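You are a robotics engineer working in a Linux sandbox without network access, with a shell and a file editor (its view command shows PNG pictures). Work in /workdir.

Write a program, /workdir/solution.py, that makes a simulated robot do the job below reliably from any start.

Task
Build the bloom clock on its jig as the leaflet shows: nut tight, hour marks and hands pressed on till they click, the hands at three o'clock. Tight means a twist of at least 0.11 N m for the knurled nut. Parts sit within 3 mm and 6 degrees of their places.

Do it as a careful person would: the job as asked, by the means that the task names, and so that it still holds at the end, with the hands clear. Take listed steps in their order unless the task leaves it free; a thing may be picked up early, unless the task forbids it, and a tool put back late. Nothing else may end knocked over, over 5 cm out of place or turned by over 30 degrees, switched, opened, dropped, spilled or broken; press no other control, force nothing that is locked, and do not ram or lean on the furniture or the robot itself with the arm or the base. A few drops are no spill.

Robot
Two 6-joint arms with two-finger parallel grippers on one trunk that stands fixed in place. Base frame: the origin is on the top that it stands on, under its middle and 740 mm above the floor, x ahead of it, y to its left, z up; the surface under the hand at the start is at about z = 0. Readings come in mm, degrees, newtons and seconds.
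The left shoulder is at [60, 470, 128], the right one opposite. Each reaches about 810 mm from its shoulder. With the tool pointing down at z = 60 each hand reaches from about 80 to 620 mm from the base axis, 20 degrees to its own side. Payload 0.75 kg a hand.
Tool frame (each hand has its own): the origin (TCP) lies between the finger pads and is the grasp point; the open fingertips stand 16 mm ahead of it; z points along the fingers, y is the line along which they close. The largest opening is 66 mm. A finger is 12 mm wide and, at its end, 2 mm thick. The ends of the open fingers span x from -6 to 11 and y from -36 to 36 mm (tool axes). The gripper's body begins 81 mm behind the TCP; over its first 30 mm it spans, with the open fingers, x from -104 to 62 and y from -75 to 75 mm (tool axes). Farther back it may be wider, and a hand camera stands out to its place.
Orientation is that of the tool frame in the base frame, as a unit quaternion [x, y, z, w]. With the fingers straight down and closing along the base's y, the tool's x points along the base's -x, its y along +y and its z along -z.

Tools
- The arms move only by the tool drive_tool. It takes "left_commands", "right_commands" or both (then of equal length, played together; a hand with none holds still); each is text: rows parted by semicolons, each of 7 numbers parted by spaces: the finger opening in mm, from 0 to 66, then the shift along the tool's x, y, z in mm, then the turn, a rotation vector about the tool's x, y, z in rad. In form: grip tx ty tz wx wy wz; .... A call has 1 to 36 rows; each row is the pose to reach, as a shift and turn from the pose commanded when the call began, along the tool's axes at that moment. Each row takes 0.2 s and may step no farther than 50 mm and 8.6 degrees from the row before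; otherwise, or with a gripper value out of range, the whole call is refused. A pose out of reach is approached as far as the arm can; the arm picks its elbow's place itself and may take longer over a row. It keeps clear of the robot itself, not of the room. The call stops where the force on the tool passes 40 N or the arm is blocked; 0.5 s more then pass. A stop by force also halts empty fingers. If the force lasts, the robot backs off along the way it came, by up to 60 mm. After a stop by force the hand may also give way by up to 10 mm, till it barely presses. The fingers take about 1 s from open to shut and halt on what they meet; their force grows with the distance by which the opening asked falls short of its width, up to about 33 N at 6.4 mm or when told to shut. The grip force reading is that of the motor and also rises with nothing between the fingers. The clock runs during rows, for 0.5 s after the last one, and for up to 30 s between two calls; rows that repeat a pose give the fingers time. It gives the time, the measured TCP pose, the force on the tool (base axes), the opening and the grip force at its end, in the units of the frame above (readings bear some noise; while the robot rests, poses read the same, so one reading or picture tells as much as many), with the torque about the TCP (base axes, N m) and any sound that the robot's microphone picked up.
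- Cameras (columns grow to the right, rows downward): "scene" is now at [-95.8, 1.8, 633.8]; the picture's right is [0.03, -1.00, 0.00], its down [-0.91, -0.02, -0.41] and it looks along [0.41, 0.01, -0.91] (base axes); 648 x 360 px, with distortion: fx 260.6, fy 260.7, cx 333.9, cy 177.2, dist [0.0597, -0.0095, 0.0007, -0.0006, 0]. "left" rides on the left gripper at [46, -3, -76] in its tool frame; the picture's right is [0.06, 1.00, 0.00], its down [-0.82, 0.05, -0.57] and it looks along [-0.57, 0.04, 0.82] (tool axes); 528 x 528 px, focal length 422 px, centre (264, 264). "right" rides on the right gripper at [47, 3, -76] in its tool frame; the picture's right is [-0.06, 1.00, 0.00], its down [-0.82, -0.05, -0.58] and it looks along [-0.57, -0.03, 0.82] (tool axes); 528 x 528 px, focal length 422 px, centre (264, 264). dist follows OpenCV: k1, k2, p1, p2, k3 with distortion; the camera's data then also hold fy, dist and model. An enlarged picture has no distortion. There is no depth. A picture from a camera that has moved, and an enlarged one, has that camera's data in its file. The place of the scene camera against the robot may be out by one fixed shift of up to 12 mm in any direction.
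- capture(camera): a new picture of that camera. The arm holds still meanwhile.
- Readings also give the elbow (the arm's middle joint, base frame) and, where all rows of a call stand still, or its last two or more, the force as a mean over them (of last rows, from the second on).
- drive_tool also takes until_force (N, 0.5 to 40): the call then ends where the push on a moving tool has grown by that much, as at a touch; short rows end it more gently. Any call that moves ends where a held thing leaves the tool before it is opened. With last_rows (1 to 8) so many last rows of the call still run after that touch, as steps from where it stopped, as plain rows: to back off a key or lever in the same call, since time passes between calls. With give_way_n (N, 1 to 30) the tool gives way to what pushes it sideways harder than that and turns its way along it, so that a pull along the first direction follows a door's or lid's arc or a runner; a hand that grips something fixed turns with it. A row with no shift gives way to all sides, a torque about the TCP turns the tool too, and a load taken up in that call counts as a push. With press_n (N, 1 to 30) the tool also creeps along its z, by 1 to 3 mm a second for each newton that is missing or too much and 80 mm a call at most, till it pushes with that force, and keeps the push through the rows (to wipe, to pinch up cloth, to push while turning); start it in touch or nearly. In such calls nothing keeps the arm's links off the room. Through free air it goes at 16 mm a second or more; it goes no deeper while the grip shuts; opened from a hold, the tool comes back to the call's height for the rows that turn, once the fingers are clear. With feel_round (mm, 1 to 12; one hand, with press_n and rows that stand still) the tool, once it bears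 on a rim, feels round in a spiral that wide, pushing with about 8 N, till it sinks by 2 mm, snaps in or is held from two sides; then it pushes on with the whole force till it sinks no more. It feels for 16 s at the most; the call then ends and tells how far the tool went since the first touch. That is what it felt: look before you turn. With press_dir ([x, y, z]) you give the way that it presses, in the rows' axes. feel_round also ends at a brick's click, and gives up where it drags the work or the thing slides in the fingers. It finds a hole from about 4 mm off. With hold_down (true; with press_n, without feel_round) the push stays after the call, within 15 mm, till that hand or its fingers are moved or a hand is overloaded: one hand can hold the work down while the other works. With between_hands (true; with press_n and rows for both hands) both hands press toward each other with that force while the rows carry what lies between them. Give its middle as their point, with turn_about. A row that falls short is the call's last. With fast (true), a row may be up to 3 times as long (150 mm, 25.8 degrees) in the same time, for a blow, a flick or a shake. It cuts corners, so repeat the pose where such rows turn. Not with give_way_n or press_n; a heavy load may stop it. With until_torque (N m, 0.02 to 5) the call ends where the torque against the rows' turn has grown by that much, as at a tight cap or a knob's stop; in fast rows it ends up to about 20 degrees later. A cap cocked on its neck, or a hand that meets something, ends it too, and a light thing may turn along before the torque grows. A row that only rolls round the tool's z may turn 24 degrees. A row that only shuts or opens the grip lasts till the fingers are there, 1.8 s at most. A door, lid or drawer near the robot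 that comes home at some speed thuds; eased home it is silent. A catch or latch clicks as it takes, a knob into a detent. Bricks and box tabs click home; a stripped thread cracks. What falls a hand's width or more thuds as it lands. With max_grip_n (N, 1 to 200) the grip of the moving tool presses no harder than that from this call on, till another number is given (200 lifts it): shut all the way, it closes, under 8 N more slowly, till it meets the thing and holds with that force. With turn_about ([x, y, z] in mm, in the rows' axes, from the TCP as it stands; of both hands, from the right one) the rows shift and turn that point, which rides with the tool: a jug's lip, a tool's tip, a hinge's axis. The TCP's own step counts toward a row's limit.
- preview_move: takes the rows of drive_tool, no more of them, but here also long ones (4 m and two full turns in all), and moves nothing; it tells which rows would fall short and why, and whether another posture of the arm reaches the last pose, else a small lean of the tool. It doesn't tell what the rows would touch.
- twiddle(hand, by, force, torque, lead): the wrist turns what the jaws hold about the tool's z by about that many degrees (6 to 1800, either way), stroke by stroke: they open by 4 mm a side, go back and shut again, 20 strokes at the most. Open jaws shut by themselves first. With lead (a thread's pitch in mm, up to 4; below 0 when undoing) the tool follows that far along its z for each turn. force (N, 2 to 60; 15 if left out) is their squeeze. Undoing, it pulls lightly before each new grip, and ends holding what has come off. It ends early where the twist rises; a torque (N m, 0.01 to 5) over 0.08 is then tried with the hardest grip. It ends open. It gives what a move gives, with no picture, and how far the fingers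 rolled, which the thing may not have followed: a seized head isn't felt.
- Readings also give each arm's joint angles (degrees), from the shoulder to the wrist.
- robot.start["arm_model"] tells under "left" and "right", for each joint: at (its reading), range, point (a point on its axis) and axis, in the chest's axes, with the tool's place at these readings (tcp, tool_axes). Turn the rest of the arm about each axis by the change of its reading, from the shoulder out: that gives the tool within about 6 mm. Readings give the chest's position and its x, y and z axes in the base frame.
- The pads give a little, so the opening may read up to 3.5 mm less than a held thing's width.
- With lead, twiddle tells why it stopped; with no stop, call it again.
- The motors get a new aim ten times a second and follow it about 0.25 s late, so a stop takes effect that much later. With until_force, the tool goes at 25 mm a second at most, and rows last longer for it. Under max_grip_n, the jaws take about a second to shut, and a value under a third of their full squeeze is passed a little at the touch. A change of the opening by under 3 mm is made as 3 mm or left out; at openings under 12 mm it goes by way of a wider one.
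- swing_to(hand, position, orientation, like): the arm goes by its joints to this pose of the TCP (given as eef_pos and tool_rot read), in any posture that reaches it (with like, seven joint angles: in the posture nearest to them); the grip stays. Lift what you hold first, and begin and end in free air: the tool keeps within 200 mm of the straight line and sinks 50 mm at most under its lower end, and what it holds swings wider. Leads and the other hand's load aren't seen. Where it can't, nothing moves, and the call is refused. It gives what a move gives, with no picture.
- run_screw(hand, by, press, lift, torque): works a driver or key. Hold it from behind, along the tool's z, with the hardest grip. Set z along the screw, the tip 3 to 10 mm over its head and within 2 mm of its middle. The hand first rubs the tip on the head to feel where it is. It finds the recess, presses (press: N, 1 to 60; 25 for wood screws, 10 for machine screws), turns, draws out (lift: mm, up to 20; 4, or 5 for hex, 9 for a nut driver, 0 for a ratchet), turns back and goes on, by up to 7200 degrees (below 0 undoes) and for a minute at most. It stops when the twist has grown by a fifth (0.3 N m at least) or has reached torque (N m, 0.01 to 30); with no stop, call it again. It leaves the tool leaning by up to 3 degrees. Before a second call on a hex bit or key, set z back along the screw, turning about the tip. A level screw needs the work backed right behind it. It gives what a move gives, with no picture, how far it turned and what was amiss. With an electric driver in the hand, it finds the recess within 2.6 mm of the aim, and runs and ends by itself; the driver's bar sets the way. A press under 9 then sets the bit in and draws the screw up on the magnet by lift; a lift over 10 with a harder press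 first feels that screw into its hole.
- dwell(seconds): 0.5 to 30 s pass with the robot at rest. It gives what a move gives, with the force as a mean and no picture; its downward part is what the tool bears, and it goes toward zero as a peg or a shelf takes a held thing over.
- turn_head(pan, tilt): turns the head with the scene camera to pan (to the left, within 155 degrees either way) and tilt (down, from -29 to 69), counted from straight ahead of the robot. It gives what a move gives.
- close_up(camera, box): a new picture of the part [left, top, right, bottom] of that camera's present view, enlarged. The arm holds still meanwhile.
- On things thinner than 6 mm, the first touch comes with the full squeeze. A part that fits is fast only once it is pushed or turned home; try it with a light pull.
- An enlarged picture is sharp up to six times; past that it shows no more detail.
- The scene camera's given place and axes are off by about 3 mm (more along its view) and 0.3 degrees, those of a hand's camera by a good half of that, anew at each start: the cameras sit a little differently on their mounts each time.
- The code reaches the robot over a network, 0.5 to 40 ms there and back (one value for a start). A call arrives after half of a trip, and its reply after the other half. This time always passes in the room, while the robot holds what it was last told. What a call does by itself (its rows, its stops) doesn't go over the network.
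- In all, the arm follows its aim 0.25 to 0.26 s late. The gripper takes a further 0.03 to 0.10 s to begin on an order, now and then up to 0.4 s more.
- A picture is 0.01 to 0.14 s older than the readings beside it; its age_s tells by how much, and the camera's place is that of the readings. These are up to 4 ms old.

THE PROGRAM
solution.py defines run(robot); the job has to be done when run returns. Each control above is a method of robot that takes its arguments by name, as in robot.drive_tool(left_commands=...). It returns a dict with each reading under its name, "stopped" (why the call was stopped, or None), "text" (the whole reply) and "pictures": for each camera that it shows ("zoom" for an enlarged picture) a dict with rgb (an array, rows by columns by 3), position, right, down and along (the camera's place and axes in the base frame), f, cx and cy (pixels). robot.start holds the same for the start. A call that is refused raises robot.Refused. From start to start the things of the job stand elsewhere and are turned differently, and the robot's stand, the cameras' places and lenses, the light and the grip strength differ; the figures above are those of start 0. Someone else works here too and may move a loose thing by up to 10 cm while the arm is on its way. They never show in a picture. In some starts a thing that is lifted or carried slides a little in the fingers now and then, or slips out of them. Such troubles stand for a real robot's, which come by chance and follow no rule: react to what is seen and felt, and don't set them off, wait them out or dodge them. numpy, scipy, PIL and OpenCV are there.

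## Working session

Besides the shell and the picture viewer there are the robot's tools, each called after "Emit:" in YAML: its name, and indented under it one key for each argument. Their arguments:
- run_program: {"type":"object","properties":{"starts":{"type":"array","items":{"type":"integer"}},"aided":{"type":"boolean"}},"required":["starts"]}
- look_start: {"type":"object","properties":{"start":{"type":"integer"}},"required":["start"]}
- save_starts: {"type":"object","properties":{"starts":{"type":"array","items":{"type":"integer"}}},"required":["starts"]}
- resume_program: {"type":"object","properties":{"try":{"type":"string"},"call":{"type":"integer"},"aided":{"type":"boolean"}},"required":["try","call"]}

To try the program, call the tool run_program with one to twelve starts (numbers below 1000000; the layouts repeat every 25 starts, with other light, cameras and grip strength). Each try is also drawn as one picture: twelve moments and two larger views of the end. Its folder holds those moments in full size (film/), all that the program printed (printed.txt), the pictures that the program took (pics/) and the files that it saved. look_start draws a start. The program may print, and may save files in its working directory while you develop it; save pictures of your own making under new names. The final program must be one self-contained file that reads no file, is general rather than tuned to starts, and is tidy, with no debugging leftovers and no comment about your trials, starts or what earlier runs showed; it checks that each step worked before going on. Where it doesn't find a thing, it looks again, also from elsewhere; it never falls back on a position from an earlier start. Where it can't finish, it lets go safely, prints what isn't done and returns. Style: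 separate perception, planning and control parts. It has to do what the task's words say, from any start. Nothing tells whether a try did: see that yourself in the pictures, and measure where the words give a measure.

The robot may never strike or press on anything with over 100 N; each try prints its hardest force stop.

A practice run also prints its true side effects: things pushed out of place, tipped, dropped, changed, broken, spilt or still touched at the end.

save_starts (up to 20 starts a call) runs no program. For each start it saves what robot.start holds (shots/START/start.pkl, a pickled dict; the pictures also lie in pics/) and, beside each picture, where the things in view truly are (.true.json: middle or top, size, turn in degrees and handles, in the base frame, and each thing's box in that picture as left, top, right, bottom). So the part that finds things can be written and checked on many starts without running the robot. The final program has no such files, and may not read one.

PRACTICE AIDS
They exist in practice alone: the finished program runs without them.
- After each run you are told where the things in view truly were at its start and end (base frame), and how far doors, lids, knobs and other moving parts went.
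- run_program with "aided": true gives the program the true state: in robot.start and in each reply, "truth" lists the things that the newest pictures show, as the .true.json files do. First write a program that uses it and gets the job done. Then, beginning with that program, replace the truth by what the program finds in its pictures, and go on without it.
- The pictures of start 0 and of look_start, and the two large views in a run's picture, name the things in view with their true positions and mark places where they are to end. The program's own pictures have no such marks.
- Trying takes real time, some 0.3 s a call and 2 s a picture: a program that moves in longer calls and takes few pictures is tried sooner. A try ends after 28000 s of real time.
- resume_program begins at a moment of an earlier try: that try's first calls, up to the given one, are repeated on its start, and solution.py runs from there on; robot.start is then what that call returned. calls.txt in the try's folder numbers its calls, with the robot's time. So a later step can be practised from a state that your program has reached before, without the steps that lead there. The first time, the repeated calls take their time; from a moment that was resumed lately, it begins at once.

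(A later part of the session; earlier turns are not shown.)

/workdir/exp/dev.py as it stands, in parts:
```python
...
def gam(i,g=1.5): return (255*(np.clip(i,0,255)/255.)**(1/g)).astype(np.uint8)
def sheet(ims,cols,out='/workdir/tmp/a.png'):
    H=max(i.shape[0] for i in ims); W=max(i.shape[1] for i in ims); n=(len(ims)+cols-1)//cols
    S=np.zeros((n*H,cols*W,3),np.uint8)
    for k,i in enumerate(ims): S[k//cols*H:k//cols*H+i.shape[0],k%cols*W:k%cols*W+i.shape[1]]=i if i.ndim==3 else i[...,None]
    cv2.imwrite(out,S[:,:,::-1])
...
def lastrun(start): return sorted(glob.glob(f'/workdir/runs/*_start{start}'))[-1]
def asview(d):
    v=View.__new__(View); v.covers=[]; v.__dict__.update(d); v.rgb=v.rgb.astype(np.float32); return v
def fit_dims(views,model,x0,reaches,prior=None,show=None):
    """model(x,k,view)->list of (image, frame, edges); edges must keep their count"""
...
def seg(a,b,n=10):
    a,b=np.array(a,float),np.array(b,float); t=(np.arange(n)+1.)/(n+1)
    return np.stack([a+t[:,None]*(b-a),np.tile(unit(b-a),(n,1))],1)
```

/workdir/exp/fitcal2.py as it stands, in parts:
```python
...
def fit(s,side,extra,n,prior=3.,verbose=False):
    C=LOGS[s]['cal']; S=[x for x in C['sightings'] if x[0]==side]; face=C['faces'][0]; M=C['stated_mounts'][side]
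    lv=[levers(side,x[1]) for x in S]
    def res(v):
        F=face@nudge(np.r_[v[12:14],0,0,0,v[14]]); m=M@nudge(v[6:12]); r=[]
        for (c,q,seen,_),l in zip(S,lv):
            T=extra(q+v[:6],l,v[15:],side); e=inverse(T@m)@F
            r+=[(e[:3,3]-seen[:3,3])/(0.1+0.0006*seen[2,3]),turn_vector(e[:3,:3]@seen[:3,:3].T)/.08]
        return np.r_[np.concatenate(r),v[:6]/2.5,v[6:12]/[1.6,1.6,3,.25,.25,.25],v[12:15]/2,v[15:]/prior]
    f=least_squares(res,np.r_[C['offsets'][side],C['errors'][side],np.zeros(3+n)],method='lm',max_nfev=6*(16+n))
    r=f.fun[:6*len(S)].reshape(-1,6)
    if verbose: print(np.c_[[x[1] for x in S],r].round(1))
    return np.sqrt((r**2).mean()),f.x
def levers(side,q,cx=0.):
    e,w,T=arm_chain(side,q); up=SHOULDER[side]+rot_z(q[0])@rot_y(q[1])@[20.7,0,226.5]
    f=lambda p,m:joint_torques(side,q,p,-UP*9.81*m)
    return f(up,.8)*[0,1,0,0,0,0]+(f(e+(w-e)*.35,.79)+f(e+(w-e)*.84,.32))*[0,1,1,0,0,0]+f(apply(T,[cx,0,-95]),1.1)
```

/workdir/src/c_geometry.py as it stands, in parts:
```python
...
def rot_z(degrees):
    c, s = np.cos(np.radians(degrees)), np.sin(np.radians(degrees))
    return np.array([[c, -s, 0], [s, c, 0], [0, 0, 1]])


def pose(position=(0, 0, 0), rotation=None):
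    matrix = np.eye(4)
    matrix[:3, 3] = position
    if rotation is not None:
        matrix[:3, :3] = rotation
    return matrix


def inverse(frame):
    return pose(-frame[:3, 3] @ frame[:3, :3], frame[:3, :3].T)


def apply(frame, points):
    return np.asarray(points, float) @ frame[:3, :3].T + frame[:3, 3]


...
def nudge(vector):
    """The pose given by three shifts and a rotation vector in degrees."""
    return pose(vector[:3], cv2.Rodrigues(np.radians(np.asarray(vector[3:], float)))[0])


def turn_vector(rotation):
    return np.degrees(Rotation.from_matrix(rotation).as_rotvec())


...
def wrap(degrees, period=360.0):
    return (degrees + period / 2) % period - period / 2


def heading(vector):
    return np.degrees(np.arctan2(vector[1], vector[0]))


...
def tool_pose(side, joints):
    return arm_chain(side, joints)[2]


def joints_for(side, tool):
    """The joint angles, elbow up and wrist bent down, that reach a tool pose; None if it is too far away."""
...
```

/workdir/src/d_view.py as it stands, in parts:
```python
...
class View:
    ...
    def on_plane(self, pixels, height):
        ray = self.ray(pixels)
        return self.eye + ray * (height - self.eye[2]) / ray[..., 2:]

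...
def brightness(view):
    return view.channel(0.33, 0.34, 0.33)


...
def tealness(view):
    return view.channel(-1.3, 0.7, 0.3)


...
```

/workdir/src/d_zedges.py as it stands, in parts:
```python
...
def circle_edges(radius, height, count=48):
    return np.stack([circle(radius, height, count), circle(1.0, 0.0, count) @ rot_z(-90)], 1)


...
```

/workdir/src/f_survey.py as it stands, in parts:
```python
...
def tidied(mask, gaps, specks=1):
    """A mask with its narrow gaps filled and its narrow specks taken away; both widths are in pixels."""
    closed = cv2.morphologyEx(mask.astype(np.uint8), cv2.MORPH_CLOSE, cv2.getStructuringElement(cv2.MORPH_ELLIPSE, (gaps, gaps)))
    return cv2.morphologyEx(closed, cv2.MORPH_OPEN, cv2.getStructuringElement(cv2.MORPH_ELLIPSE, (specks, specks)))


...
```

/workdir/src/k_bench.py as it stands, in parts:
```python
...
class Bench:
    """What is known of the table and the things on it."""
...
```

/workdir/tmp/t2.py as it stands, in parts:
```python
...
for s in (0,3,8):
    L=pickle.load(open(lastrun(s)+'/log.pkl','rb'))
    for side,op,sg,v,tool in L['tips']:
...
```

View /workdir/tmp/a.png

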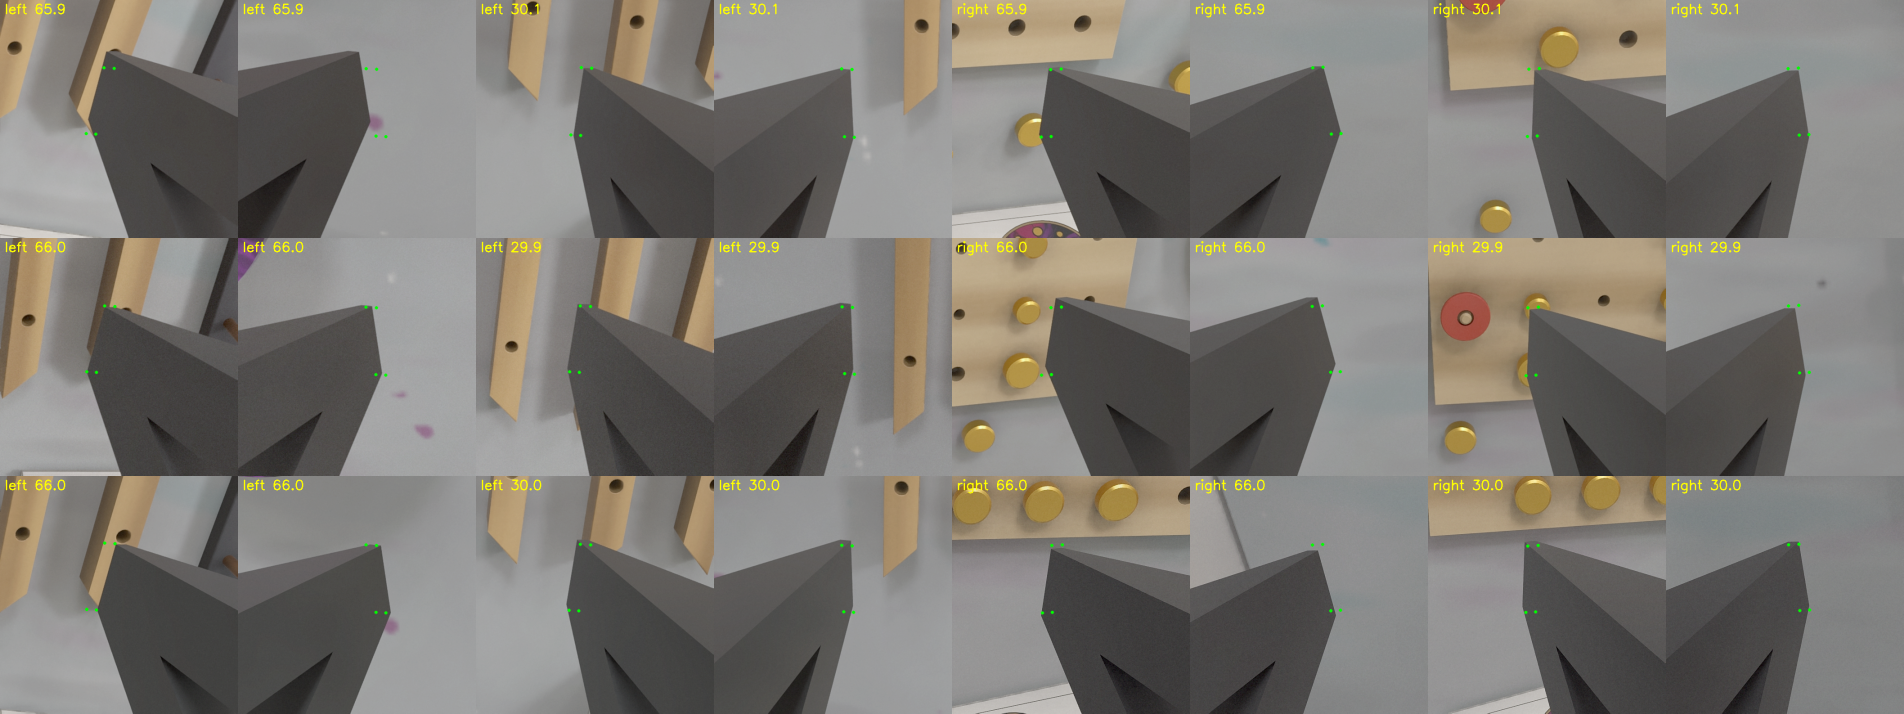

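```bash
cd /workdir; cat > tmp/t.py <<'EOF'
exec(open('/workdir/exp/dev.py').read())
rows=pickle.load(open('tmp/bands.pkl','rb'))
for s in (0,3,6):
  for r in rows:
    if r[0]==s: print(r[0],r[1][0],r[2].round(0),'sag',r[3],'band',r[4])
EOF
python3 tmp/t.py; sed -n 1,30p runs/017_start3/calls.txt | cut -c1-260
```

```text
0 l [-55.   2.  76.  -0. 118.  -3.] sag [-0.54  0.69  0.11  0.64  0.01 -0.65] band [0.07 0.96 0.64 0.2  0.03 0.1 ]
0 l [   5.  -35.  135.  -51.   74. -155.] sag [-0.1  -0.37  0.25  0.33 -0.13 -0.08] band [ 0.16  0.55  0.36  0.31  0.25 -0.02]
0 l [  48.    4.   82.  -54.  121. -150.] sag [ 0.39  0.46  0.25 -0.16  0.21  0.29] band [0.02 0.61 0.05 0.07 0.39 0.05]
0 l [-119.  -24.  129.   41.   78. -151.] sag [-0.38  0.91  0.4   0.48  0.46 -0.64] band [0.15 0.63 0.53 0.17 0.25 0.07]
0 l [ -68.  -54.  111.   -5.   84. -118.] sag [-5.83 -0.24  0.32  4.7  -0.52 -4.56] band [ 1.87  0.57  0.54 -1.33  0.15  1.57]
0 l [ -4. -44. 107. -42. 112. -51.] sag [-0.45 -0.46  0.14  0.59 -0.3  -0.49] band [ 0.01  0.42  0.29  0.13  0.23 -0.01]
0 l [-75. -13. 115.  21.  81.  -6.] sag [-0.42  0.61  0.23  0.83  0.25 -0.63] band [0.11 0.69 0.5  0.28 0.38 0.03]
0 l [  3.   8. 105. -36. 113.  39.] sag [ 0.03  0.39 -0.12  0.17 -0.06 -0.23] band [0.16 0.89 0.47 0.18 0.27 0.28]
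0 l [-111.  -43.  107.   45.  114.   51.] sag [-2.14  0.35  0.46  1.18  1.1  -1.29] band [0.25 0.34 0.4  0.21 0.24 0.13]
0 l [-69. -38. 142.  33.  46.  77.] sag [-0.44  0.27  0.3   1.17  0.48 -0.99] band [ 0.15  0.52  0.43  0.06 -0.03  0.2 ]
0 l [ 47. -44. 126. -28. 113. 117.] sag [ 0.89 -0.3   0.31 -0.27  0.18  0.9 ] band [0.03 0.58 0.46 0.15 0.25 0.14]
0 l [-11. -31. 122. -24.  75. 132.] sag [-0.36 -0.05  0.01  0.63 -0.02 -0.42] band [0.06 0.59 0.43 0.29 0.21 0.09]
0 l [-52. -23.  81.   6.  93. 152.] sag [-1.14  0.24  0.12  1.24  0.26 -0.56] band [0.23 0.55 0.38 0.12 0.2  0.32]
0 r [68. 11. 79. 23. 67. 20.] sag [ 0.31  0.87  0.31 -0.77 -0.06  0.3 ] band [0.07 1.09 0.51 0.2  0.24 0.04]
0 r [  61.   23.   84.   43.   34. -169.] sag [ 0.04  1.26 -0.31 -1.33  0.33  0.55] band [0.11 1.16 0.37 0.41 0.36 0.02]
0 r [  37.   21.   62.   34.   80. -118.] sag [ 0.16  1.06 -0.49 -0.61  0.34  0.25] band [0.02 1.08 0.39 0.42 0.38 0.07]
0 r [  67.  -17.  105.   -8.   41. -101.] sag [ 0.48  0.39  0.45 -1.3   0.09  0.6 ] band [ 0.05  0.76  0.31  0.28  0.32 -0.05]
0 r [ 55. -12.  69.   3.  94. -71.] sag [ 0.69  0.38 -0.01 -0.82 -0.01  0.13] band [0.02 0.72 0.29 0.2  0.18 0.09]
0 r [ 43.  -1.  93.  38.  80. -28.] sag [ 0.24  0.54 -0.17 -0.83  0.01  0.37] band [0.01 0.93 0.48 0.28 0.17 0.1 ]
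0 r [ 15.  -7.  96.  58. 108.   2.] sag [ 0.04  0.2   0.1  -0.32 -0.03 -0.01] band [0.2  0.74 0.33 0.01 0.3  0.29]
0 r [ 58.   1. 116.  74.  41.   6.] sag [ 0.02  0.7   0.09 -0.78 -0.13  0.18] band [ 0.07  1.02  0.62  0.3   0.26 -0.08]
0 r [ 29.   2.  63.  55. 113.  35.] sag [ 0.2   0.55 -0.22 -0.5   0.19  0.03] band [0.06 0.81 0.3  0.3  0.3  0.23]
0 r [ 57. -12. 100.  43.  63.  50.] sag [ 0.41  0.58 -0.   -0.93 -0.14  0.45] band [0.08 0.83 0.47 0.29 0.31 0.02]
0 r [73. 17. 95. 34. 23. 71.] sag [ 0.11  1.11  0.05 -1.69  0.01  0.94] band [ 0.09  1.09  0.51  0.2   0.11 -0.07]
0 r [ 46.  16.  94.  67.  44. 169.] sag [ 0.1   0.81  0.04 -0.73 -0.33  0.28] band [ 0.05  1.08  0.29 -0.07  0.34  0.41]
3 l [-36.   3.  77. -27. 101. -60.] sag [-0.4   0.46 -0.01  0.62 -0.05 -0.39] band [0.06 0.88 0.37 0.38 0.36 0.07]
3 l [-117.  -63.  130.   39.   79. -159.] sag [-4.12 -0.05  0.5   2.59  2.16 -2.83] band [ 0.74  0.5   0.54 -0.23 -0.28  0.52]
3 l [ -23.  -20.  138.  -62.   38. -156.] sag [-0.31  0.17  0.03  0.61 -0.42 -0.21] band [ 0.12  0.75  0.52  0.26  0.18 -0.29]
3 l [  42.    2.   84.  -57.  112. -155.] sag [ 0.42  0.28  0.41 -0.31  0.17  0.32] band [0.19 0.88 0.48 0.17 0.17 0.14]
3 l [ -91.  -37.   73.   12.  104. -136.] sag [-7.13 -0.    0.33  5.37  0.56 -3.56] band [ 1.66  0.33  0.21 -0.98  0.28  0.93]
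3 l [-84.  -4. 117.  36.  66. -96.] sag [-0.28  0.54  0.63  0.69  0.04 -0.55] band [0.25 0.66 0.4  0.32 0.18 0.2 ]
3 l [ -4. -20. 124. -47.  90.  -2.] sag [ 0.02 -0.33  0.16  0.5   0.06 -0.19] band [0.14 0.65 0.45 0.22 0.35 0.15]
3 l [-67. -71. 133.   9.  87. -11.] sag [-9.63 -0.67  0.25  5.33  0.73 -8.07] band [ 5.28  0.41  0.42 -2.33 -0.28  4.33]
3 l [ 33. -56. 133. -37.  94. 130.] sag [ 1.1  -0.54  0.26 -0.29  0.42  0.91] band [-0.12  0.38  0.38  0.4   0.09  0.17]
3 l [-27. -37.  73.  -0. 104. 132.] sag [-4.02 -0.71  0.53  2.99 -0.17 -1.83] band [ 0.36  0.52  0.53 -0.12  0.04  0.07]
3 l [-113.  -17.  136.   67.   69.  147.] sag [-0.35  1.    0.26  0.32  0.54 -0.53] band [0.04 0.47 0.3  0.2  0.48 0.07]
3 l [ 34.   3.  72. -38. 115. 152.] sag [ 0.33  0.42  0.02 -0.15  0.18  0.06] band [ 0.04  0.74  0.15  0.11  0.29 -0.11]
3 l [-38. -20. 129. -24.  35. 168.] sag [-0.49  0.21  0.15  1.33 -0.1  -0.97] band [0.24 0.81 0.49 0.28 0.31 0.21]
3 r [66. 12. 75.  4. 75.  1.] sag [ 0.19  1.21 -0.49 -0.68  0.55 -0.09] band [0.08 0.95 0.29 0.22 0.32 0.09]
3 r [  34.    8.   76.   41.   65. -170.] sag [ 0.14  0.75  0.06 -0.44 -0.03  0.03] band [ 0.22  1.08  0.65  0.21 -0.03  0.14]
3 r [ 57.  30.  62.  14.  62. -95.] sag [ 0.12  1.03  0.27 -0.68  0.05  0.09] band [ 0.15  1.11  0.39  0.18  0.25 -0.01]
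3 r [ 66.  -3. 106. -22.  28. -84.] sag [ 0.21  0.78  0.31 -1.47  0.06  0.81] band [ 0.14  0.86  0.57 -0.27  0.1   0.51]
3 r [ 46. -14.  70.   4.  95. -72.] sag [ 0.41  0.36 -0.12 -0.56  0.07 -0.1 ] band [0.15 0.82 0.53 0.17 0.23 0.22]
3 r [ 42. -11. 101.  24.  68. -50.] sag [ 0.29  0.56 -0.02 -0.72 -0.09  0.24] band [0.17 0.67 0.17 0.1  0.48 0.35]
3 r [  5.  -9.  97.  58. 111.   1.] sag [-0.1   0.41 -0.18 -0.09  0.13  0.08] band [0.17 0.65 0.3  0.05 0.18 0.04]
3 r [ 51.  -2. 119.  74.  41.   5.] sag [ 0.14  0.57  0.04 -0.58 -0.42 -0.05] band [-0.01  0.79  0.47  0.52  0.36 -0.31]
3 r [34.  6. 79. 50. 91. 28.] sag [ 0.08  0.64 -0.16 -0.62  0.08  0.22] band [0.18 0.84 0.33 0.21 0.38 0.26]
3 r [55. 19. 91. 54. 45. 35.] sag [ 0.08  0.8   0.1  -0.7  -0.03  0.5 ] band [0.08 1.1  0.44 0.29 0.46 0.07]
3 r [ 70.  -3. 106.  21.  28.  87.] sag [ 0.24  0.65  0.14 -1.32  0.17  0.93] band [ 0.27  0.83  0.4  -0.05  0.18  0.4 ]
3 r [ 76.  24.  73. -13.  44. 151.] sag [ 0.11  1.23  0.24 -0.59  0.16  0.13] band [ 0.17  1.03  0.33 -0.04  0.3   0.24]
3 r [ 38.  13.  97.  68.  45. 167.] sag [ 0.04  0.88 -0.01 -0.39 -0.07 -0.31] band [0.14 0.85 0.27 0.14 0.27 0.16]
6 l [-44.  -7.  89.   7.  91.   2.] sag [-0.33  0.53  0.3   0.75  0.04 -0.31] band [ 0.08  0.79  0.36  0.16  0.38 -0.15]
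6 l [ -77.  -18.   90.   28.   78. -169.] sag [-0.84  0.57  0.34  1.03  0.27 -0.4 ] band [0.23 0.87 0.62 0.27 0.   0.05]
6 l [  46.    3.   83.  -57.  107. -159.] sag [ 0.3   0.69 -0.1  -0.37  0.34  0.03] band [ 0.11  1.15  0.5   0.2   0.09 -0.02]
6 l [ -17.  -11.  131.  -62.   34. -159.] sag [ 0.02  0.21  0.02  0.71 -0.05 -0.2 ] band [ 0.31  0.95  0.43  0.3   0.42 -0.07]
6 l [-101.  -52.  132.   33.   77. -108.] sag [-1.49  0.52  0.29  1.34  0.83 -1.26] band [ 0.01  0.75  0.72  0.38  0.13 -0.18]
6 l [-42. -40. 136.   2.  52.  -0.] sag [-0.69 -0.22  0.4   1.22 -0.08 -1.25] band [0.2  0.72 0.59 0.26 0.14 0.12]
6 l [-101.  -21.  109.   49.  109.    9.] sag [-0.57  0.56  0.49  0.45  0.36 -0.22] band [0.37 0.6  0.43 0.18 0.17 0.19]
6 l [  6. -59. 134. -35.  90.  17.] sag [-0.55 -0.55  0.24  0.23 -0.54 -0.27] band [-0.08  0.62  0.31  0.16  0.04 -0.08]
6 l [ 38.   5.  70. -39. 111. 146.] sag [ 0.55  0.41  0.21 -0.33  0.18  0.29] band [0.15 1.07 0.47 0.24 0.11 0.17]
6 l [ 76. -41. 111. -40. 119. 149.] sag [ 1.6  -0.31  0.47 -0.6   0.76  1.03] band [-0.09  0.46  0.51  0.18  0.16  0.2 ]
6 l [-93. -12. 131.  71.  61. 150.] sag [-0.13  0.97  0.25  0.59  0.45 -0.42] band [ 0.31  0.92  0.37 -0.12  0.25  0.57]
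6 l [-39.  -1.  58.   7.  94. 151.] sag [-0.73  0.57  0.12  0.93  0.22 -0.24] band [ 0.28  0.96  0.4  -0.01  0.14  0.33]
6 l [-29. -11. 120. -22.  34. 165.] sag [-0.08  0.63 -0.13  1.03  0.03 -0.46] band [ 0.12  0.9   0.41  0.25  0.09 -0.08]
6 r [59. 11. 86.  5. 52.  0.] sag [ 0.28  1.08  0.12 -0.9   0.22  0.34] band [ 0.15  0.88  0.21 -0.13  0.4   0.41]
6 r [  33.   20.   58.   36.   66. -161.] sag [ 0.43  0.99  0.06 -0.92  0.13  0.26] band [-0.04  0.99  0.43  0.29  0.18 -0.14]
6 r [  55.   -8.   96.   -9.   42. -100.] sag [ 0.59  0.5   0.37 -1.01  0.39  0.26] band [ 0.01  0.94  0.44  0.45  0.16 -0.1 ]
6 r [ 74.  -5.  61. -20. 103. -27.] sag [ 0.94  0.99  0.24 -0.98  0.3   0.37] band [0.06 0.96 0.68 0.23 0.03 0.27]
6 r [ 75.   8. 106. -70.  40.  -9.] sag [ 0.    0.85  0.52 -0.37  0.18 -0.05] band [ 0.27  0.8   0.19  0.34  0.59 -0.01]
6 r [  8.  -2.  89.  59. 104.   7.] sag [-0.02  0.66 -0.16 -0.58  0.34  0.1 ] band [0.02 0.97 0.69 0.22 0.27 0.03]
6 r [ 42. -13. 117.  62.  49.  20.] sag [ 0.2   0.63  0.01 -0.93  0.06  0.48] band [0.15 0.9  0.65 0.15 0.12 0.22]
6 r [40. 31. 58. 49. 81. 33.] sag [ 0.36  0.82  0.77 -0.75 -0.04  0.21] band [0.18 1.02 0.12 0.09 0.35 0.36]
6 r [ 70.  34.  60. -16.  59.  35.] sag [ 0.01  1.48  0.17 -0.49  0.34 -0.22] band [ 0.11  1.09  0.26  0.09  0.19 -0.09]
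6 r [ 40. -19.  86.  41.  82.  62.] sag [ 0.54  0.16  0.54 -0.77 -0.25  0.06] band [0.18 0.77 0.46 0.08 0.08 0.22]
6 r [60. 25. 80. 28. 28. 79.] sag [ 0.24  1.17  0.22 -1.32  0.27  0.81] band [ 0.08  1.22  0.67  0.05 -0.09 -0.04]
6 r [ 69.  -7.  95.   8.  42. 103.] sag [ 0.59  0.57  0.64 -1.28  0.11  0.7 ] band [-0.04  0.98  0.69  0.38  0.03  0.01]
6 r [ 74.  33.  67. -36.  39. 163.] sag [ 0.2   1.11  0.89 -0.69  0.13  0.28] band [0.08 1.37 0.6  0.34 0.07 0.04]
1 2.2 s drive_tool
2 3.7 s drive_tool
3 4.8 s turn_head
4 4.8 s capture
5 4.8 s close_up
6 5.0 s capture
7 5.0 s close_up
8 5.0 s close_up
9 5.0 s close_up
10 5.0 s close_up
11 5.1 s close_up
12 5.1 s close_up
13 5.1 s close_up
14 5.1 s close_up
15 5.2 s close_up
16 5.2 s close_up
17 5.2 s close_up
18 5.2 s close_up
19 5.2 s close_up
20 5.3 s close_up
21 5.3 s close_up
22 6.6 s close_up
23 6.6 s close_up
24 9.5 s drive_tool
25 9.5 s close_up
26 11.0 s drive_tool
27 12.3 s drive_tool
28 15.9 s drive_tool
29 15.9 s close_up
30 17.4 s drive_tool
```

```bash
cd /workdir; cat > tmp/t.py <<'EOF'
exec(open('/workdir/exp/dev.py').read())
D=[];keys=[]
for s in (0,1,3,4,6,8,9,11,12,15):
    L=pickle.load(open(lastrun(s)+'/log.pkl','rb'))
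    for side,sg,a,r,j in L['bands']:
        if j[1]<-25: continue
        if (s,side) not in keys: keys.append((s,side))
        D.append((keys.index((s,side)),side,sg,a,r,j,levers(side,j),tool_pose(side,a)))
K=np.array([d[0] for d in D]); SG=np.array([d[2] for d in D]); LV=np.array([d[6] for d in D])
# linearise: joint change for a base-frame rigid error about the start place
Js=[]
for k,side,sg,a,r,j,lv,T in D:
    c=pose([350,400 if side=='left' else -400,280]); J=[]
    for i in range(6):
        v=np.zeros(6); v[i]=.05
        J.append(wrap(joints_for(side,c@nudge(v)@inverse(c)@T)-a)/.05)
    Js.append(np.array(J).T)
Js=np.array(Js); E=np.array([d[4]-d[3] for d in D])
def res(x):
    p=x[:24].reshape(4,6); e=x[24:].reshape(-1,6)
    m=np.einsum('nij,nj->ni',Js,e[K])+p[0]+p[1]*LV-SG*(p[2]+p[3]*np.abs(LV))
    return np.r_[((E-m)/.15).ravel(),p[0]/.02,p[1]/5,p[3]/3,(e/[5,5,8,1,1,1]).ravel()]
f=least_squares(res,np.zeros(24+6*len(keys)),loss='soft_l1'); x=f.x
print(x[:24].reshape(4,6).round(3)); r=f.fun[:E.size].reshape(-1,6)*.15; print(r.std(0),1.48*np.median(np.abs(r),0))
for i,(k,e) in enumerate(zip(keys,x[24:].reshape(-1,6))): print(k,e, 'band resid',-(r[K==i]*SG[K==i]).mean(0))
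EOF
python3 tmp/t.py
```

```text
[[-0.    0.01 -0.    0.01  0.01  0.  ]
 [-0.    1.67  0.81  4.25  1.17 -0.  ]
 [ 0.13  0.41  0.51  0.14  0.23  0.14]
 [-0.    0.84 -0.26  0.5  -0.56  0.  ]]
[0.12 0.17 0.24 0.21 0.2  0.25] [0.11 0.14 0.22 0.17 0.19 0.24]
(0, 'left') [-0.92  0.09  4.47 -0.01 -0.86  0.07] band resid [-0.03 -0.05  0.03  0.01  0.04 -0.  ]
(0, 'right') [-0.26  0.22  4.63  0.23 -0.88  0.02] band resid [-0.04  0.02  0.03  0.06  0.04 -0.05]
(1, 'left') [-1.04 -0.73  3.74 -0.06 -0.97  0.18] band resid [ 0.06  0.01  0.05 -0.   -0.01  0.09]
(1, 'right') [-0.28 -0.9   3.89  0.41 -0.68 -0.09] band resid [-0.   -0.09 -0.08  0.02 -0.02 -0.07]
(3, 'left') [-1.45 -0.3   4.64  0.04 -0.91  0.04] band resid [-0.   -0.05 -0.    0.06  0.07 -0.07]
(3, 'right') [-0.37 -0.15  4.01  0.22 -0.71  0.03] band resid [ 0.04 -0.06  0.02 -0.04  0.04  0.03]
(4, 'left') [-1.05 -0.14  3.78 -0.07 -0.89 -0.06] band resid [-0.02 -0.07  0.02 -0.   -0.03  0.  ]
(4, 'right') [-0.8  -0.21  3.49  0.06 -0.57 -0.01] band resid [-0.02 -0.01 -0.02 -0.07  0.01  0.02]
(6, 'left') [-0.3   0.33  4.34  0.13 -0.9   0.08] band resid [ 0.07  0.12  0.05 -0.01 -0.03 -0.02]
(6, 'right') [-1.01 -0.21  4.03 -0.05 -0.67  0.08] band resid [-0.01  0.01  0.08  0.02 -0.03 -0.03]
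(8, 'left') [-1.26 -0.82  5.07 -0.   -0.93  0.02] band resid [-0.07  0.07  0.01  0.04 -0.06 -0.07]
(8, 'right') [-0.73  0.16  4.78 -0.07 -0.89  0.05] band resid [-0.06  0.1   0.01  0.02 -0.05 -0.07]
(9, 'left') [-1.3  -0.32  4.51 -0.08 -0.9  -0.02] band resid [ 0.02 -0.05  0.07  0.01 -0.03  0.02]
(9, 'right') [-0.87 -0.77  4.71  0.18 -0.82 -0.03] band resid [ 0.02 -0.12 -0.06 -0.07  0.07  0.05]
(11, 'left') [-1.07 -0.18  3.87 -0.06 -0.86  0.07] band resid [-0.06  0.04 -0.06  0.01 -0.08 -0.03]
(11, 'right') [ 0.15 -0.42  3.67  0.21 -0.64 -0.01] band resid [ 0.02 -0.05 -0.09 -0.03  0.03  0.01]
(12, 'left') [-0.89  0.2   4.21 -0.11 -0.94  0.06] band resid [0.03 0.02 0.07 0.03 0.01 0.15]
(12, 'right') [ 0.3  -0.07  4.11  0.38 -0.65  0.07] band resid [ 0.02  0.07 -0.01  0.03 -0.08 -0.06]
(15, 'left') [-1.27  0.17  4.99  0.07 -1.02 -0.06] band resid [ 0.01  0.12  0.14 -0.   -0.08  0.07]
(15, 'right') [ 0.33 -0.28  3.98  0.07 -0.76  0.  ] band resid [ 0.    0.04 -0.1  -0.08  0.04  0.05]
```

```bash
cd /workdir; cat >> tmp/t.py <<'EOF'
C=[]
for d,rr in zip(D,r):
    a=d[3]; T=tool_pose(d[1],a); T2=tool_pose(d[1],a+rr); W=rot_z(a[0])
    C.append(np.r_[(T2[:3,3]-T[:3,3])@W, turn_vector(T2[:3,:3]@T[:3,:3].T)@W])
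C=np.array(C); print('cart sd',C.std(0),1.48*np.median(np.abs(C),0)); print(np.corrcoef(r.T)); print('pair corr',[np.corrcoef(r[0::2,k],r[1::2,k])[0,1].round(2) for k in range(6)])
EOF
python3 tmp/t.py | tail -9; ls exp; sed -n 1,60p exp/e9.py
```

```text
(15, 'right') [ 0.33 -0.28  3.98  0.07 -0.76  0.  ] band resid [ 0.    0.04 -0.1  -0.08  0.04  0.05]
cart sd [0.73 0.71 0.97 0.15 0.19 0.13] [0.7  0.61 0.95 0.15 0.2  0.13]
[[ 1.   -0.02  0.   -0.34 -0.05  0.5 ]
 [-0.02  1.   -0.69 -0.05  0.46  0.03]
 [ 0.   -0.69  1.    0.11 -0.65 -0.09]
 [-0.34 -0.05  0.11  1.   -0.   -0.59]
 [-0.05  0.46 -0.65 -0.    1.    0.1 ]
 [ 0.5   0.03 -0.09 -0.59  0.1   1.  ]]
pair corr [np.float64(-0.02), np.float64(-0.18), np.float64(-0.13), np.float64(-0.07), np.float64(0.01), np.float64(0.0)]
base.py
calib.py
dev.py
e1.py
e10.py
e2.py
e3.py
e4.py
e5.py
e6.py
e7.py
e8.py
e9.py
fitcal.py
fitcal2.py
rings.py
vis.py
import pickle
def run(robot):
    robot.turn_head(pan=-17,tilt=56)
    p=robot.capture(camera='scene')['pictures']['scene']; v=View(p,stated_frame(p))
    g=np.array([[x,y,0] for x in range(0,641,20) for y in range(-600,321,20)],float); g=g[np.hypot(g[:,0]-60,g[:,1]+470)>90]
    px=np.clip(v.project(g),1,v.size-1); tile=np.maximum(0.52*v.focal[0],108)*v.size/v.size[0]; step=tile-8
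    low=px.min(0); out=[]
    for cell in sorted({tuple(c) for c in ((px-low)//step).astype(int)}):
        c=np.clip(low+np.array(cell)*step-4,0,v.size-tile)
        out.append(robot.close_up(camera='scene',box=[int(round(x)) for x in (*c,*(c+tile))])['pictures']['zoom'])
    pickle.dump(out,open('log.pkl','wb'))
```

```bash
cd /workdir
cat > tmp/t.py <<'EOF'
exec(open('/workdir/exp/dev.py').read())
L,cal=pickle.load(open('runs/010_start0/log.pkl','rb'))
ims=[cv2.resize(gam(asview(v).rgb,1.3),(310,310),interpolation=cv2.INTER_AREA) for tag,p,v,tool,op in L[:30]]
sheet(ims,6)
EOF
python3 tmp/t.py
```

```text
(no output)
```

View /workdir/tmp/a.png

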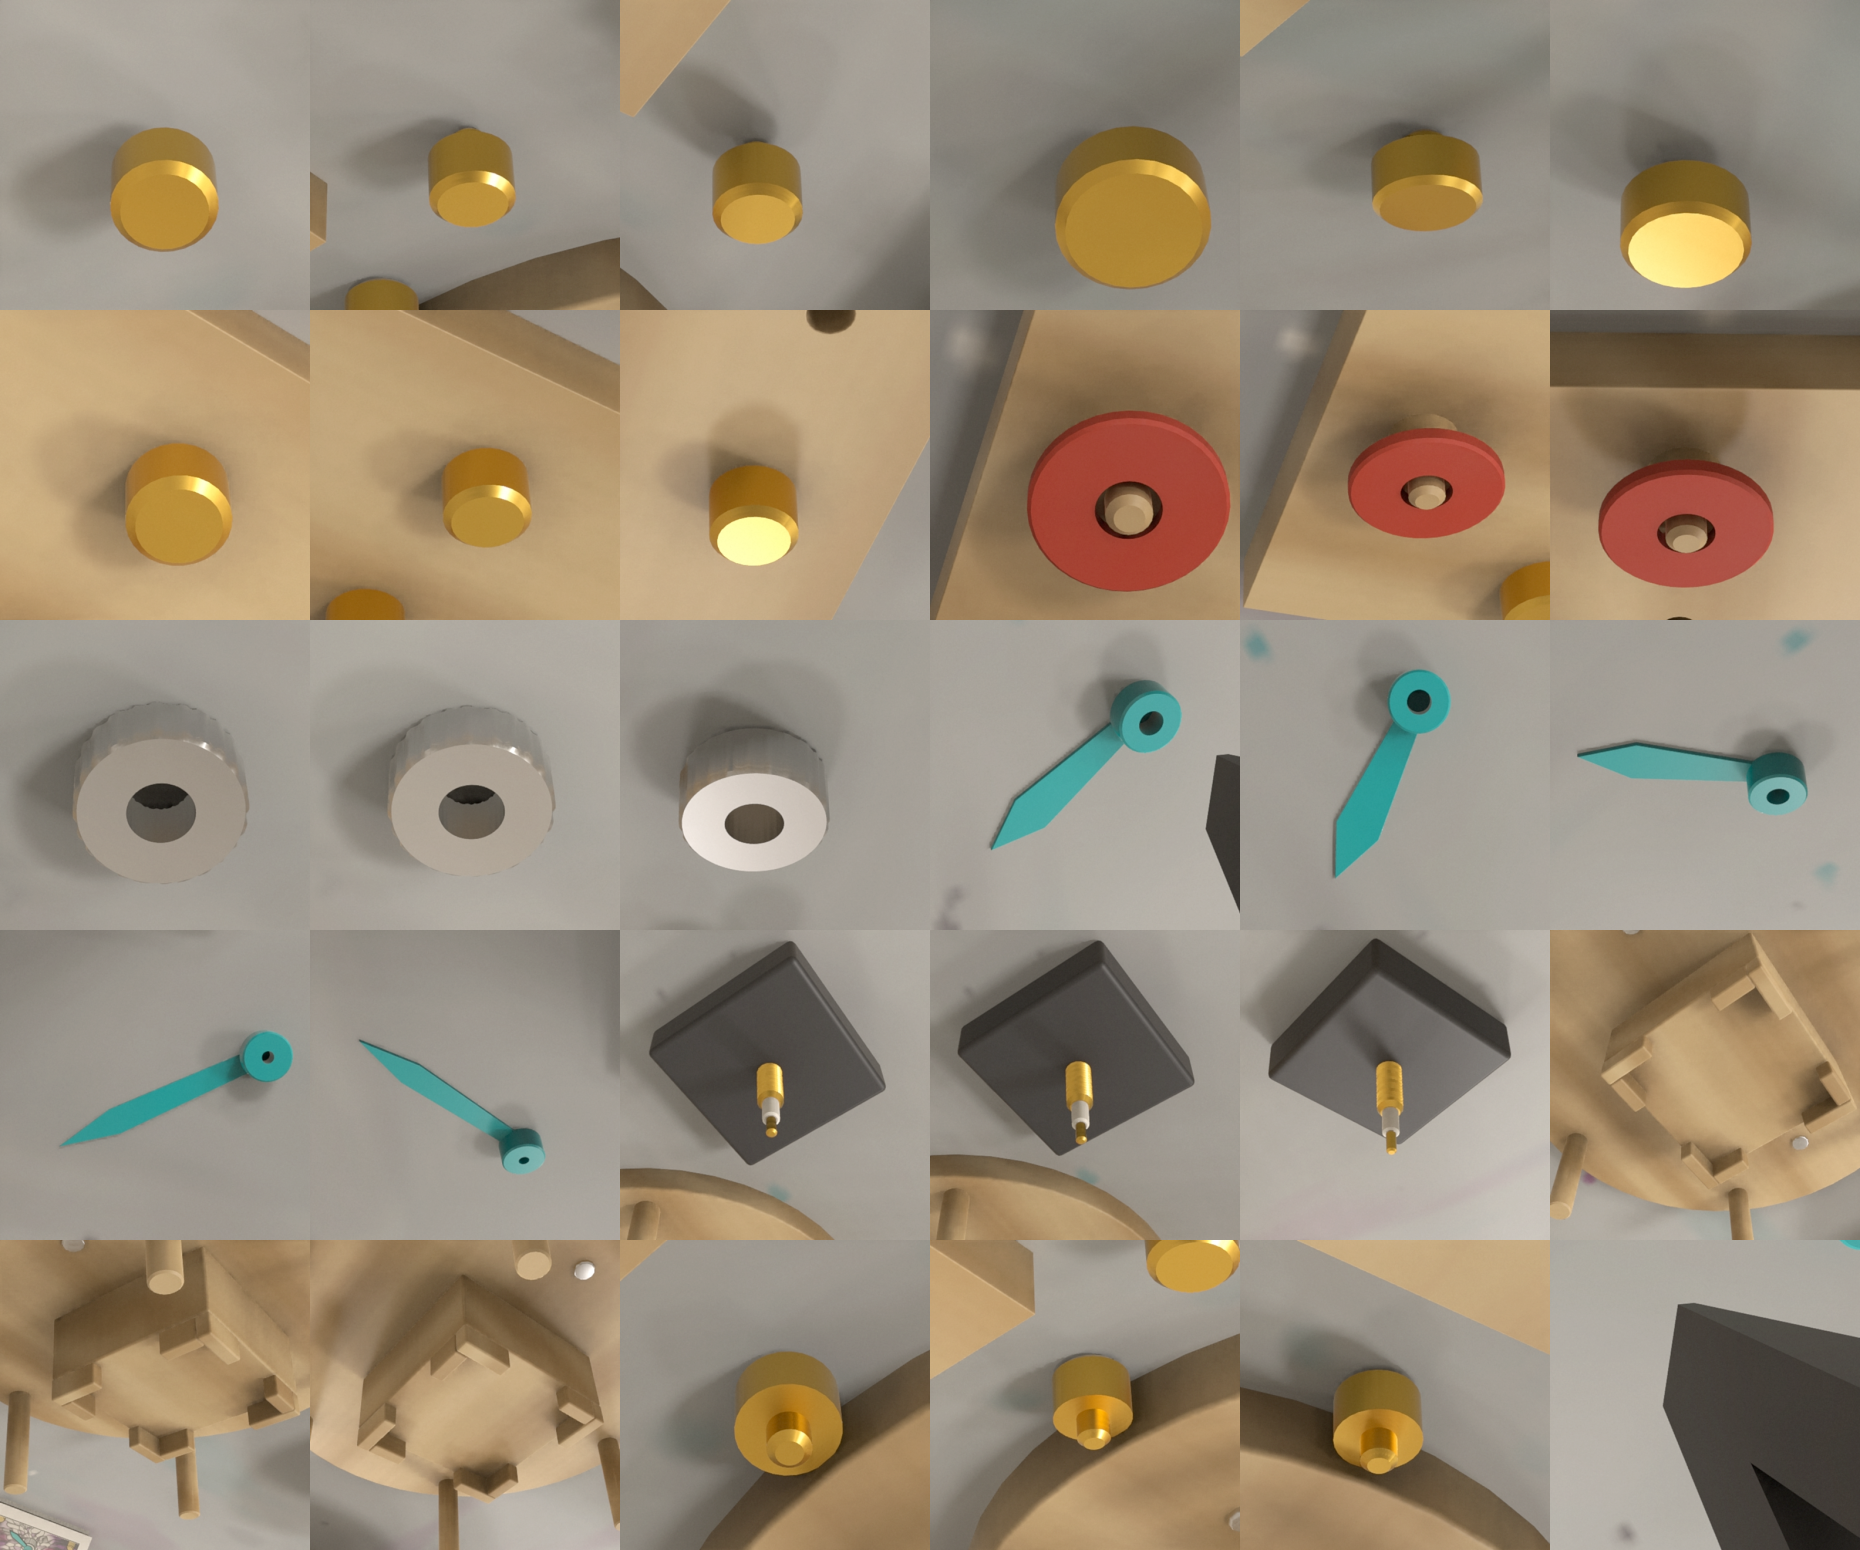

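```bash
cd /workdir; cat > tmp/t.py <<'EOF'
exec(open('/workdir/exp/dev.py').read())
# fingertips: shared shape, per-arm shift
def edges(op,sg,x):
    far,near,inner,outer,a,b,c,d=x
    y=op/2
    P=[[far-a*8,y+outer+b*8,8],[far,y+outer,16],[far,y+inner,16],[near,y+inner,16],[near+c*10,y+inner+d*10,6]]
    P=np.array(P)*[1,sg,1]
    if sg<0: P=P[::-1]
    return np.concatenate([seg(p,q,n) for p,q,n in zip(P,P[1:],(10,2,10,10) if sg>0 else (10,10,2,10))])
x0=np.array([-1.6,8.5,-.2,1.2,.356,.4,.24,.1]); out=[];show=[]
for s in (0,1,3,4,6,8,9,11,12,15):
    L=pickle.load(open(lastrun(s)+'/log.pkl','rb'))
    for side in ('left','right'):
        T=[t for t in L['tips'] if t[0]==side]; V=[]
        for _,op,sg,v,tool in T:
            v=asview(v); v.covers=[]; v.frame=L['cal']['stated_mounts'][side]; v.dark=-brightness(v); V.append(v)
        def model(x,k,v):
            e=edges(T[k][1],T[k][2],x[3:]); 
            return [(v.rgb,pose(x[:3]),e)]
        x,m=fit_dims(V,model,np.r_[0,0,0,x0],(2.5,1.2,.5,.3),prior=np.r_[5,5,5,.001,np.ones(7)*2],show=show if s==3 else None)
        # where the calibrated mount puts the fitted tip
        seen=apply(inverse(L['cal']['stated_mounts'][side]),x[:3]+[3.45,0,16]); c=apply(L['cal']['stated_mounts'][side]@nudge(L['cal']['errors'][side]),seen)
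        out.append(np.r_[x,c]); print(s,side,x,round(m,3),c)
out=np.array(out); print(np.median(out,0),out.std(0)); print(out[0::2].mean(0),out[1::2].mean(0))
sheet([cv2.resize(i,None,fx=.8,fy=.8) for i in show],4)
EOF
python3 tmp/t.py
```

```text
0 left [ 2.88 -1.14 -2.41 -1.6   8.85 -0.26 -0.05  0.25  0.05  0.19  0.12] 0.018 [ 4.51  0.12 12.72]
0 right [ 0.12 -0.16  0.39 -1.6   8.77 -0.25 -0.25  0.35  0.1   0.13  0.72] 0.01 [ 4.32  0.39 13.48]
1 left [-2.94  0.14  4.78 -1.6   9.05 -0.1  -0.14 -2.87 -0.18  0.12  0.69] 0.018 [ 3.25 -0.19 16.62]
1 right [ 0.03  0.42 -1.14 -1.6   9.32 -0.13 -0.01  0.25  0.07  0.08  0.83] 0.022 [ 3.16  0.23 15.93]
3 left [-0.16 -0.27 -0.37 -1.6   9.5  -0.04  0.1   0.32  0.08  0.04  0.87] 0.019 [ 2.93 -0.14 17.08]
3 right [ 1.47  0.03 -0.56 -1.6   8.92 -0.03  0.    0.34  0.09  0.14  0.71] 0.013 [ 3.57 -0.18 14.81]
4 left [ 0.43  0.21 -1.1  -1.6   9.08 -0.13 -0.01  0.33  0.09  0.09  0.9 ] 0.014 [ 2.55 -0.23 19.47]
4 right [-0.85  0.09 -1.69 -1.6   9.17 -0.13  0.    0.29  0.07  0.13  0.7 ] 0.015 [ 3.85 -0.17 13.83]
6 left [-1.64 -0.64  0.53 -1.6   9.1  -0.21 -0.11  0.31  0.08  0.17  0.58] 0.016 [ 2.44  0.14 21.78]
6 right [ 0.6  -0.2  -0.68 -1.6   8.94 -0.22 -0.14  0.37  0.1   0.06  0.94] 0.015 [ 3.6  -0.31 14.58]
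8 left [ 1.19  1.06 -0.82 -1.6   8.02 -0.08 -0.41  0.49  0.15  0.13  0.71] 0.018 [ 4.08 -0.4  18.13]
8 right [-0.5  -0.39 -1.08 -1.6   9.05 -0.17 -0.04  0.34  0.09 -0.17  1.97] 0.019 [ 2.87 -0.27 17.86]
9 left [ 2.    0.22 -0.79 -1.6   9.86 -0.27  1.05  0.51 -0.74  0.2   1.84] 0.011 [ 2.04 -0.17 16.77]
9 right [-0.31  0.28 -0.61 -1.6   7.15 -0.25  1.52 -0.24  0.03  0.14  0.64] 0.013 [ 5.61  0.11 14.74]
11 left [ 1.24 -1.09 -3.   -1.6   8.73 -0.12  0.03  0.28  0.06  0.32 -0.18] 0.015 [ 2.71 -0.27 18.47]
11 right [ 0.65  1.75 -1.48 -1.6   9.04 -0.14 -0.08  0.33  0.09  0.13  0.68] 0.013 [ 3.22  0.13 17.58]
12 left [ 0.8   0.12  0.29 -1.6   5.88 -0.01 -1.84  0.73  0.08  0.09  0.79] 0.013 [ 6.43 -0.31 15.93]
12 right [-1.95  0.99  1.49 -1.6   9.06 -0.04  0.02  0.33  0.09  0.1   0.8 ] 0.01 [ 3.45  0.14 15.99]
15 left [-0.67  0.72 -0.93 -1.6   9.08 -0.14 -0.01  0.32  0.09  0.09  0.85] 0.017 [ 3.45 -0.12 15.07]
15 right [-0.91  0.32  1.43 -1.6   9.04 -0.14 -0.06  0.32  0.09  0.12  0.76] 0.01 [ 3.09  0.28 17.09]
[ 0.08  0.13 -0.74 -1.6   9.04 -0.13 -0.03  0.33  0.09  0.12  0.74  3.35 -0.15 16.3 ] [1.35 0.67 1.61 0.   0.85 0.08 0.6  0.72 0.19 0.09 0.45 1.03 0.22 2.12]
[ 0.31 -0.07 -0.38 -1.6   8.71 -0.13 -0.14  0.07 -0.02  0.14  0.72  3.44 -0.16 17.2 ] [-0.16  0.31 -0.39 -1.6   8.85 -0.15  0.1   0.27  0.08  0.09  0.88  3.67  0.03 15.59]
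```

```bash
cd /workdir; cat > tmp/t2.py <<'EOF'
exec(open('/workdir/exp/dev.py').read())
L,cal=pickle.load(open('runs/010_start0/log.pkl','rb'))
show=[]
for idx,L0,w in (((15,16,17),47,5),((18,19),66,3.5)):
    V=[asview(L[i][2]) for i in idx]
    B=Bench(); x0=[]
    for v in V:
        v.covers=[]
        m=(tealness(v)>22); th=cv2.distanceTransform(tidied(m,61),cv2.DIST_L2,5); px=np.argwhere(th>.9*th.max())[:,::-1].mean(0)
        hub=v.on_plane(px,4); pts=v.on_plane(np.argwhere(tidied(m,3,3))[:,::-1],1)-hub; tip=pts[np.argmax(np.linalg.norm(pts,axis=1))]
        x0+= [hub[0],hub[1],0,heading(tip)]
    n=len(x0)
    def model(x,k,v):
        fr=pose(x[4*k:4*k+3],rot_z(x[4*k+3])); ln,xw,w,w0,t=x[n:]
        P=np.array([[8,-w0,t],[xw,-w,t],[ln,0,t],[xw,w,t],[8,w0,t]])
        return [(v.rgb,fr,np.concatenate([seg(p,q,12) for p,q in zip(P,P[1:])])),(v.rgb,fr,circle_edges(2.75 if L0<50 else 1.7,8,24)),(v.rgb,fr,circle_edges(6.7,8,24))]
    x,m=fit_dims(V,model,np.r_[x0,L0,L0*.72,w,2.5,.6],(2.5,1.5,.8,.4),prior=np.r_[[5,5,1,5]*len(V),5,5,5,5,1],show=show)
    print(x,m)
sheet([cv2.resize(i,None,fx=.7,fy=.7) for i in show],5,'tmp/b.png')
EOF
python3 tmp/t2.py
```

```text
[ 132.49 -304.69   -3.78   35.11  135.11 -307.43   -2.96   35.04  130.43 -302.32   -3.26   35.06   48.03   34.79    5.54    3.15    0.83] 0.014918043773694184
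[ 204.66 -403.15   -2.81  -55.37  205.42 -399.85   -0.12  -55.57   68.12   48.49    4.26    3.15    0.85] 0.03303890691166322
```

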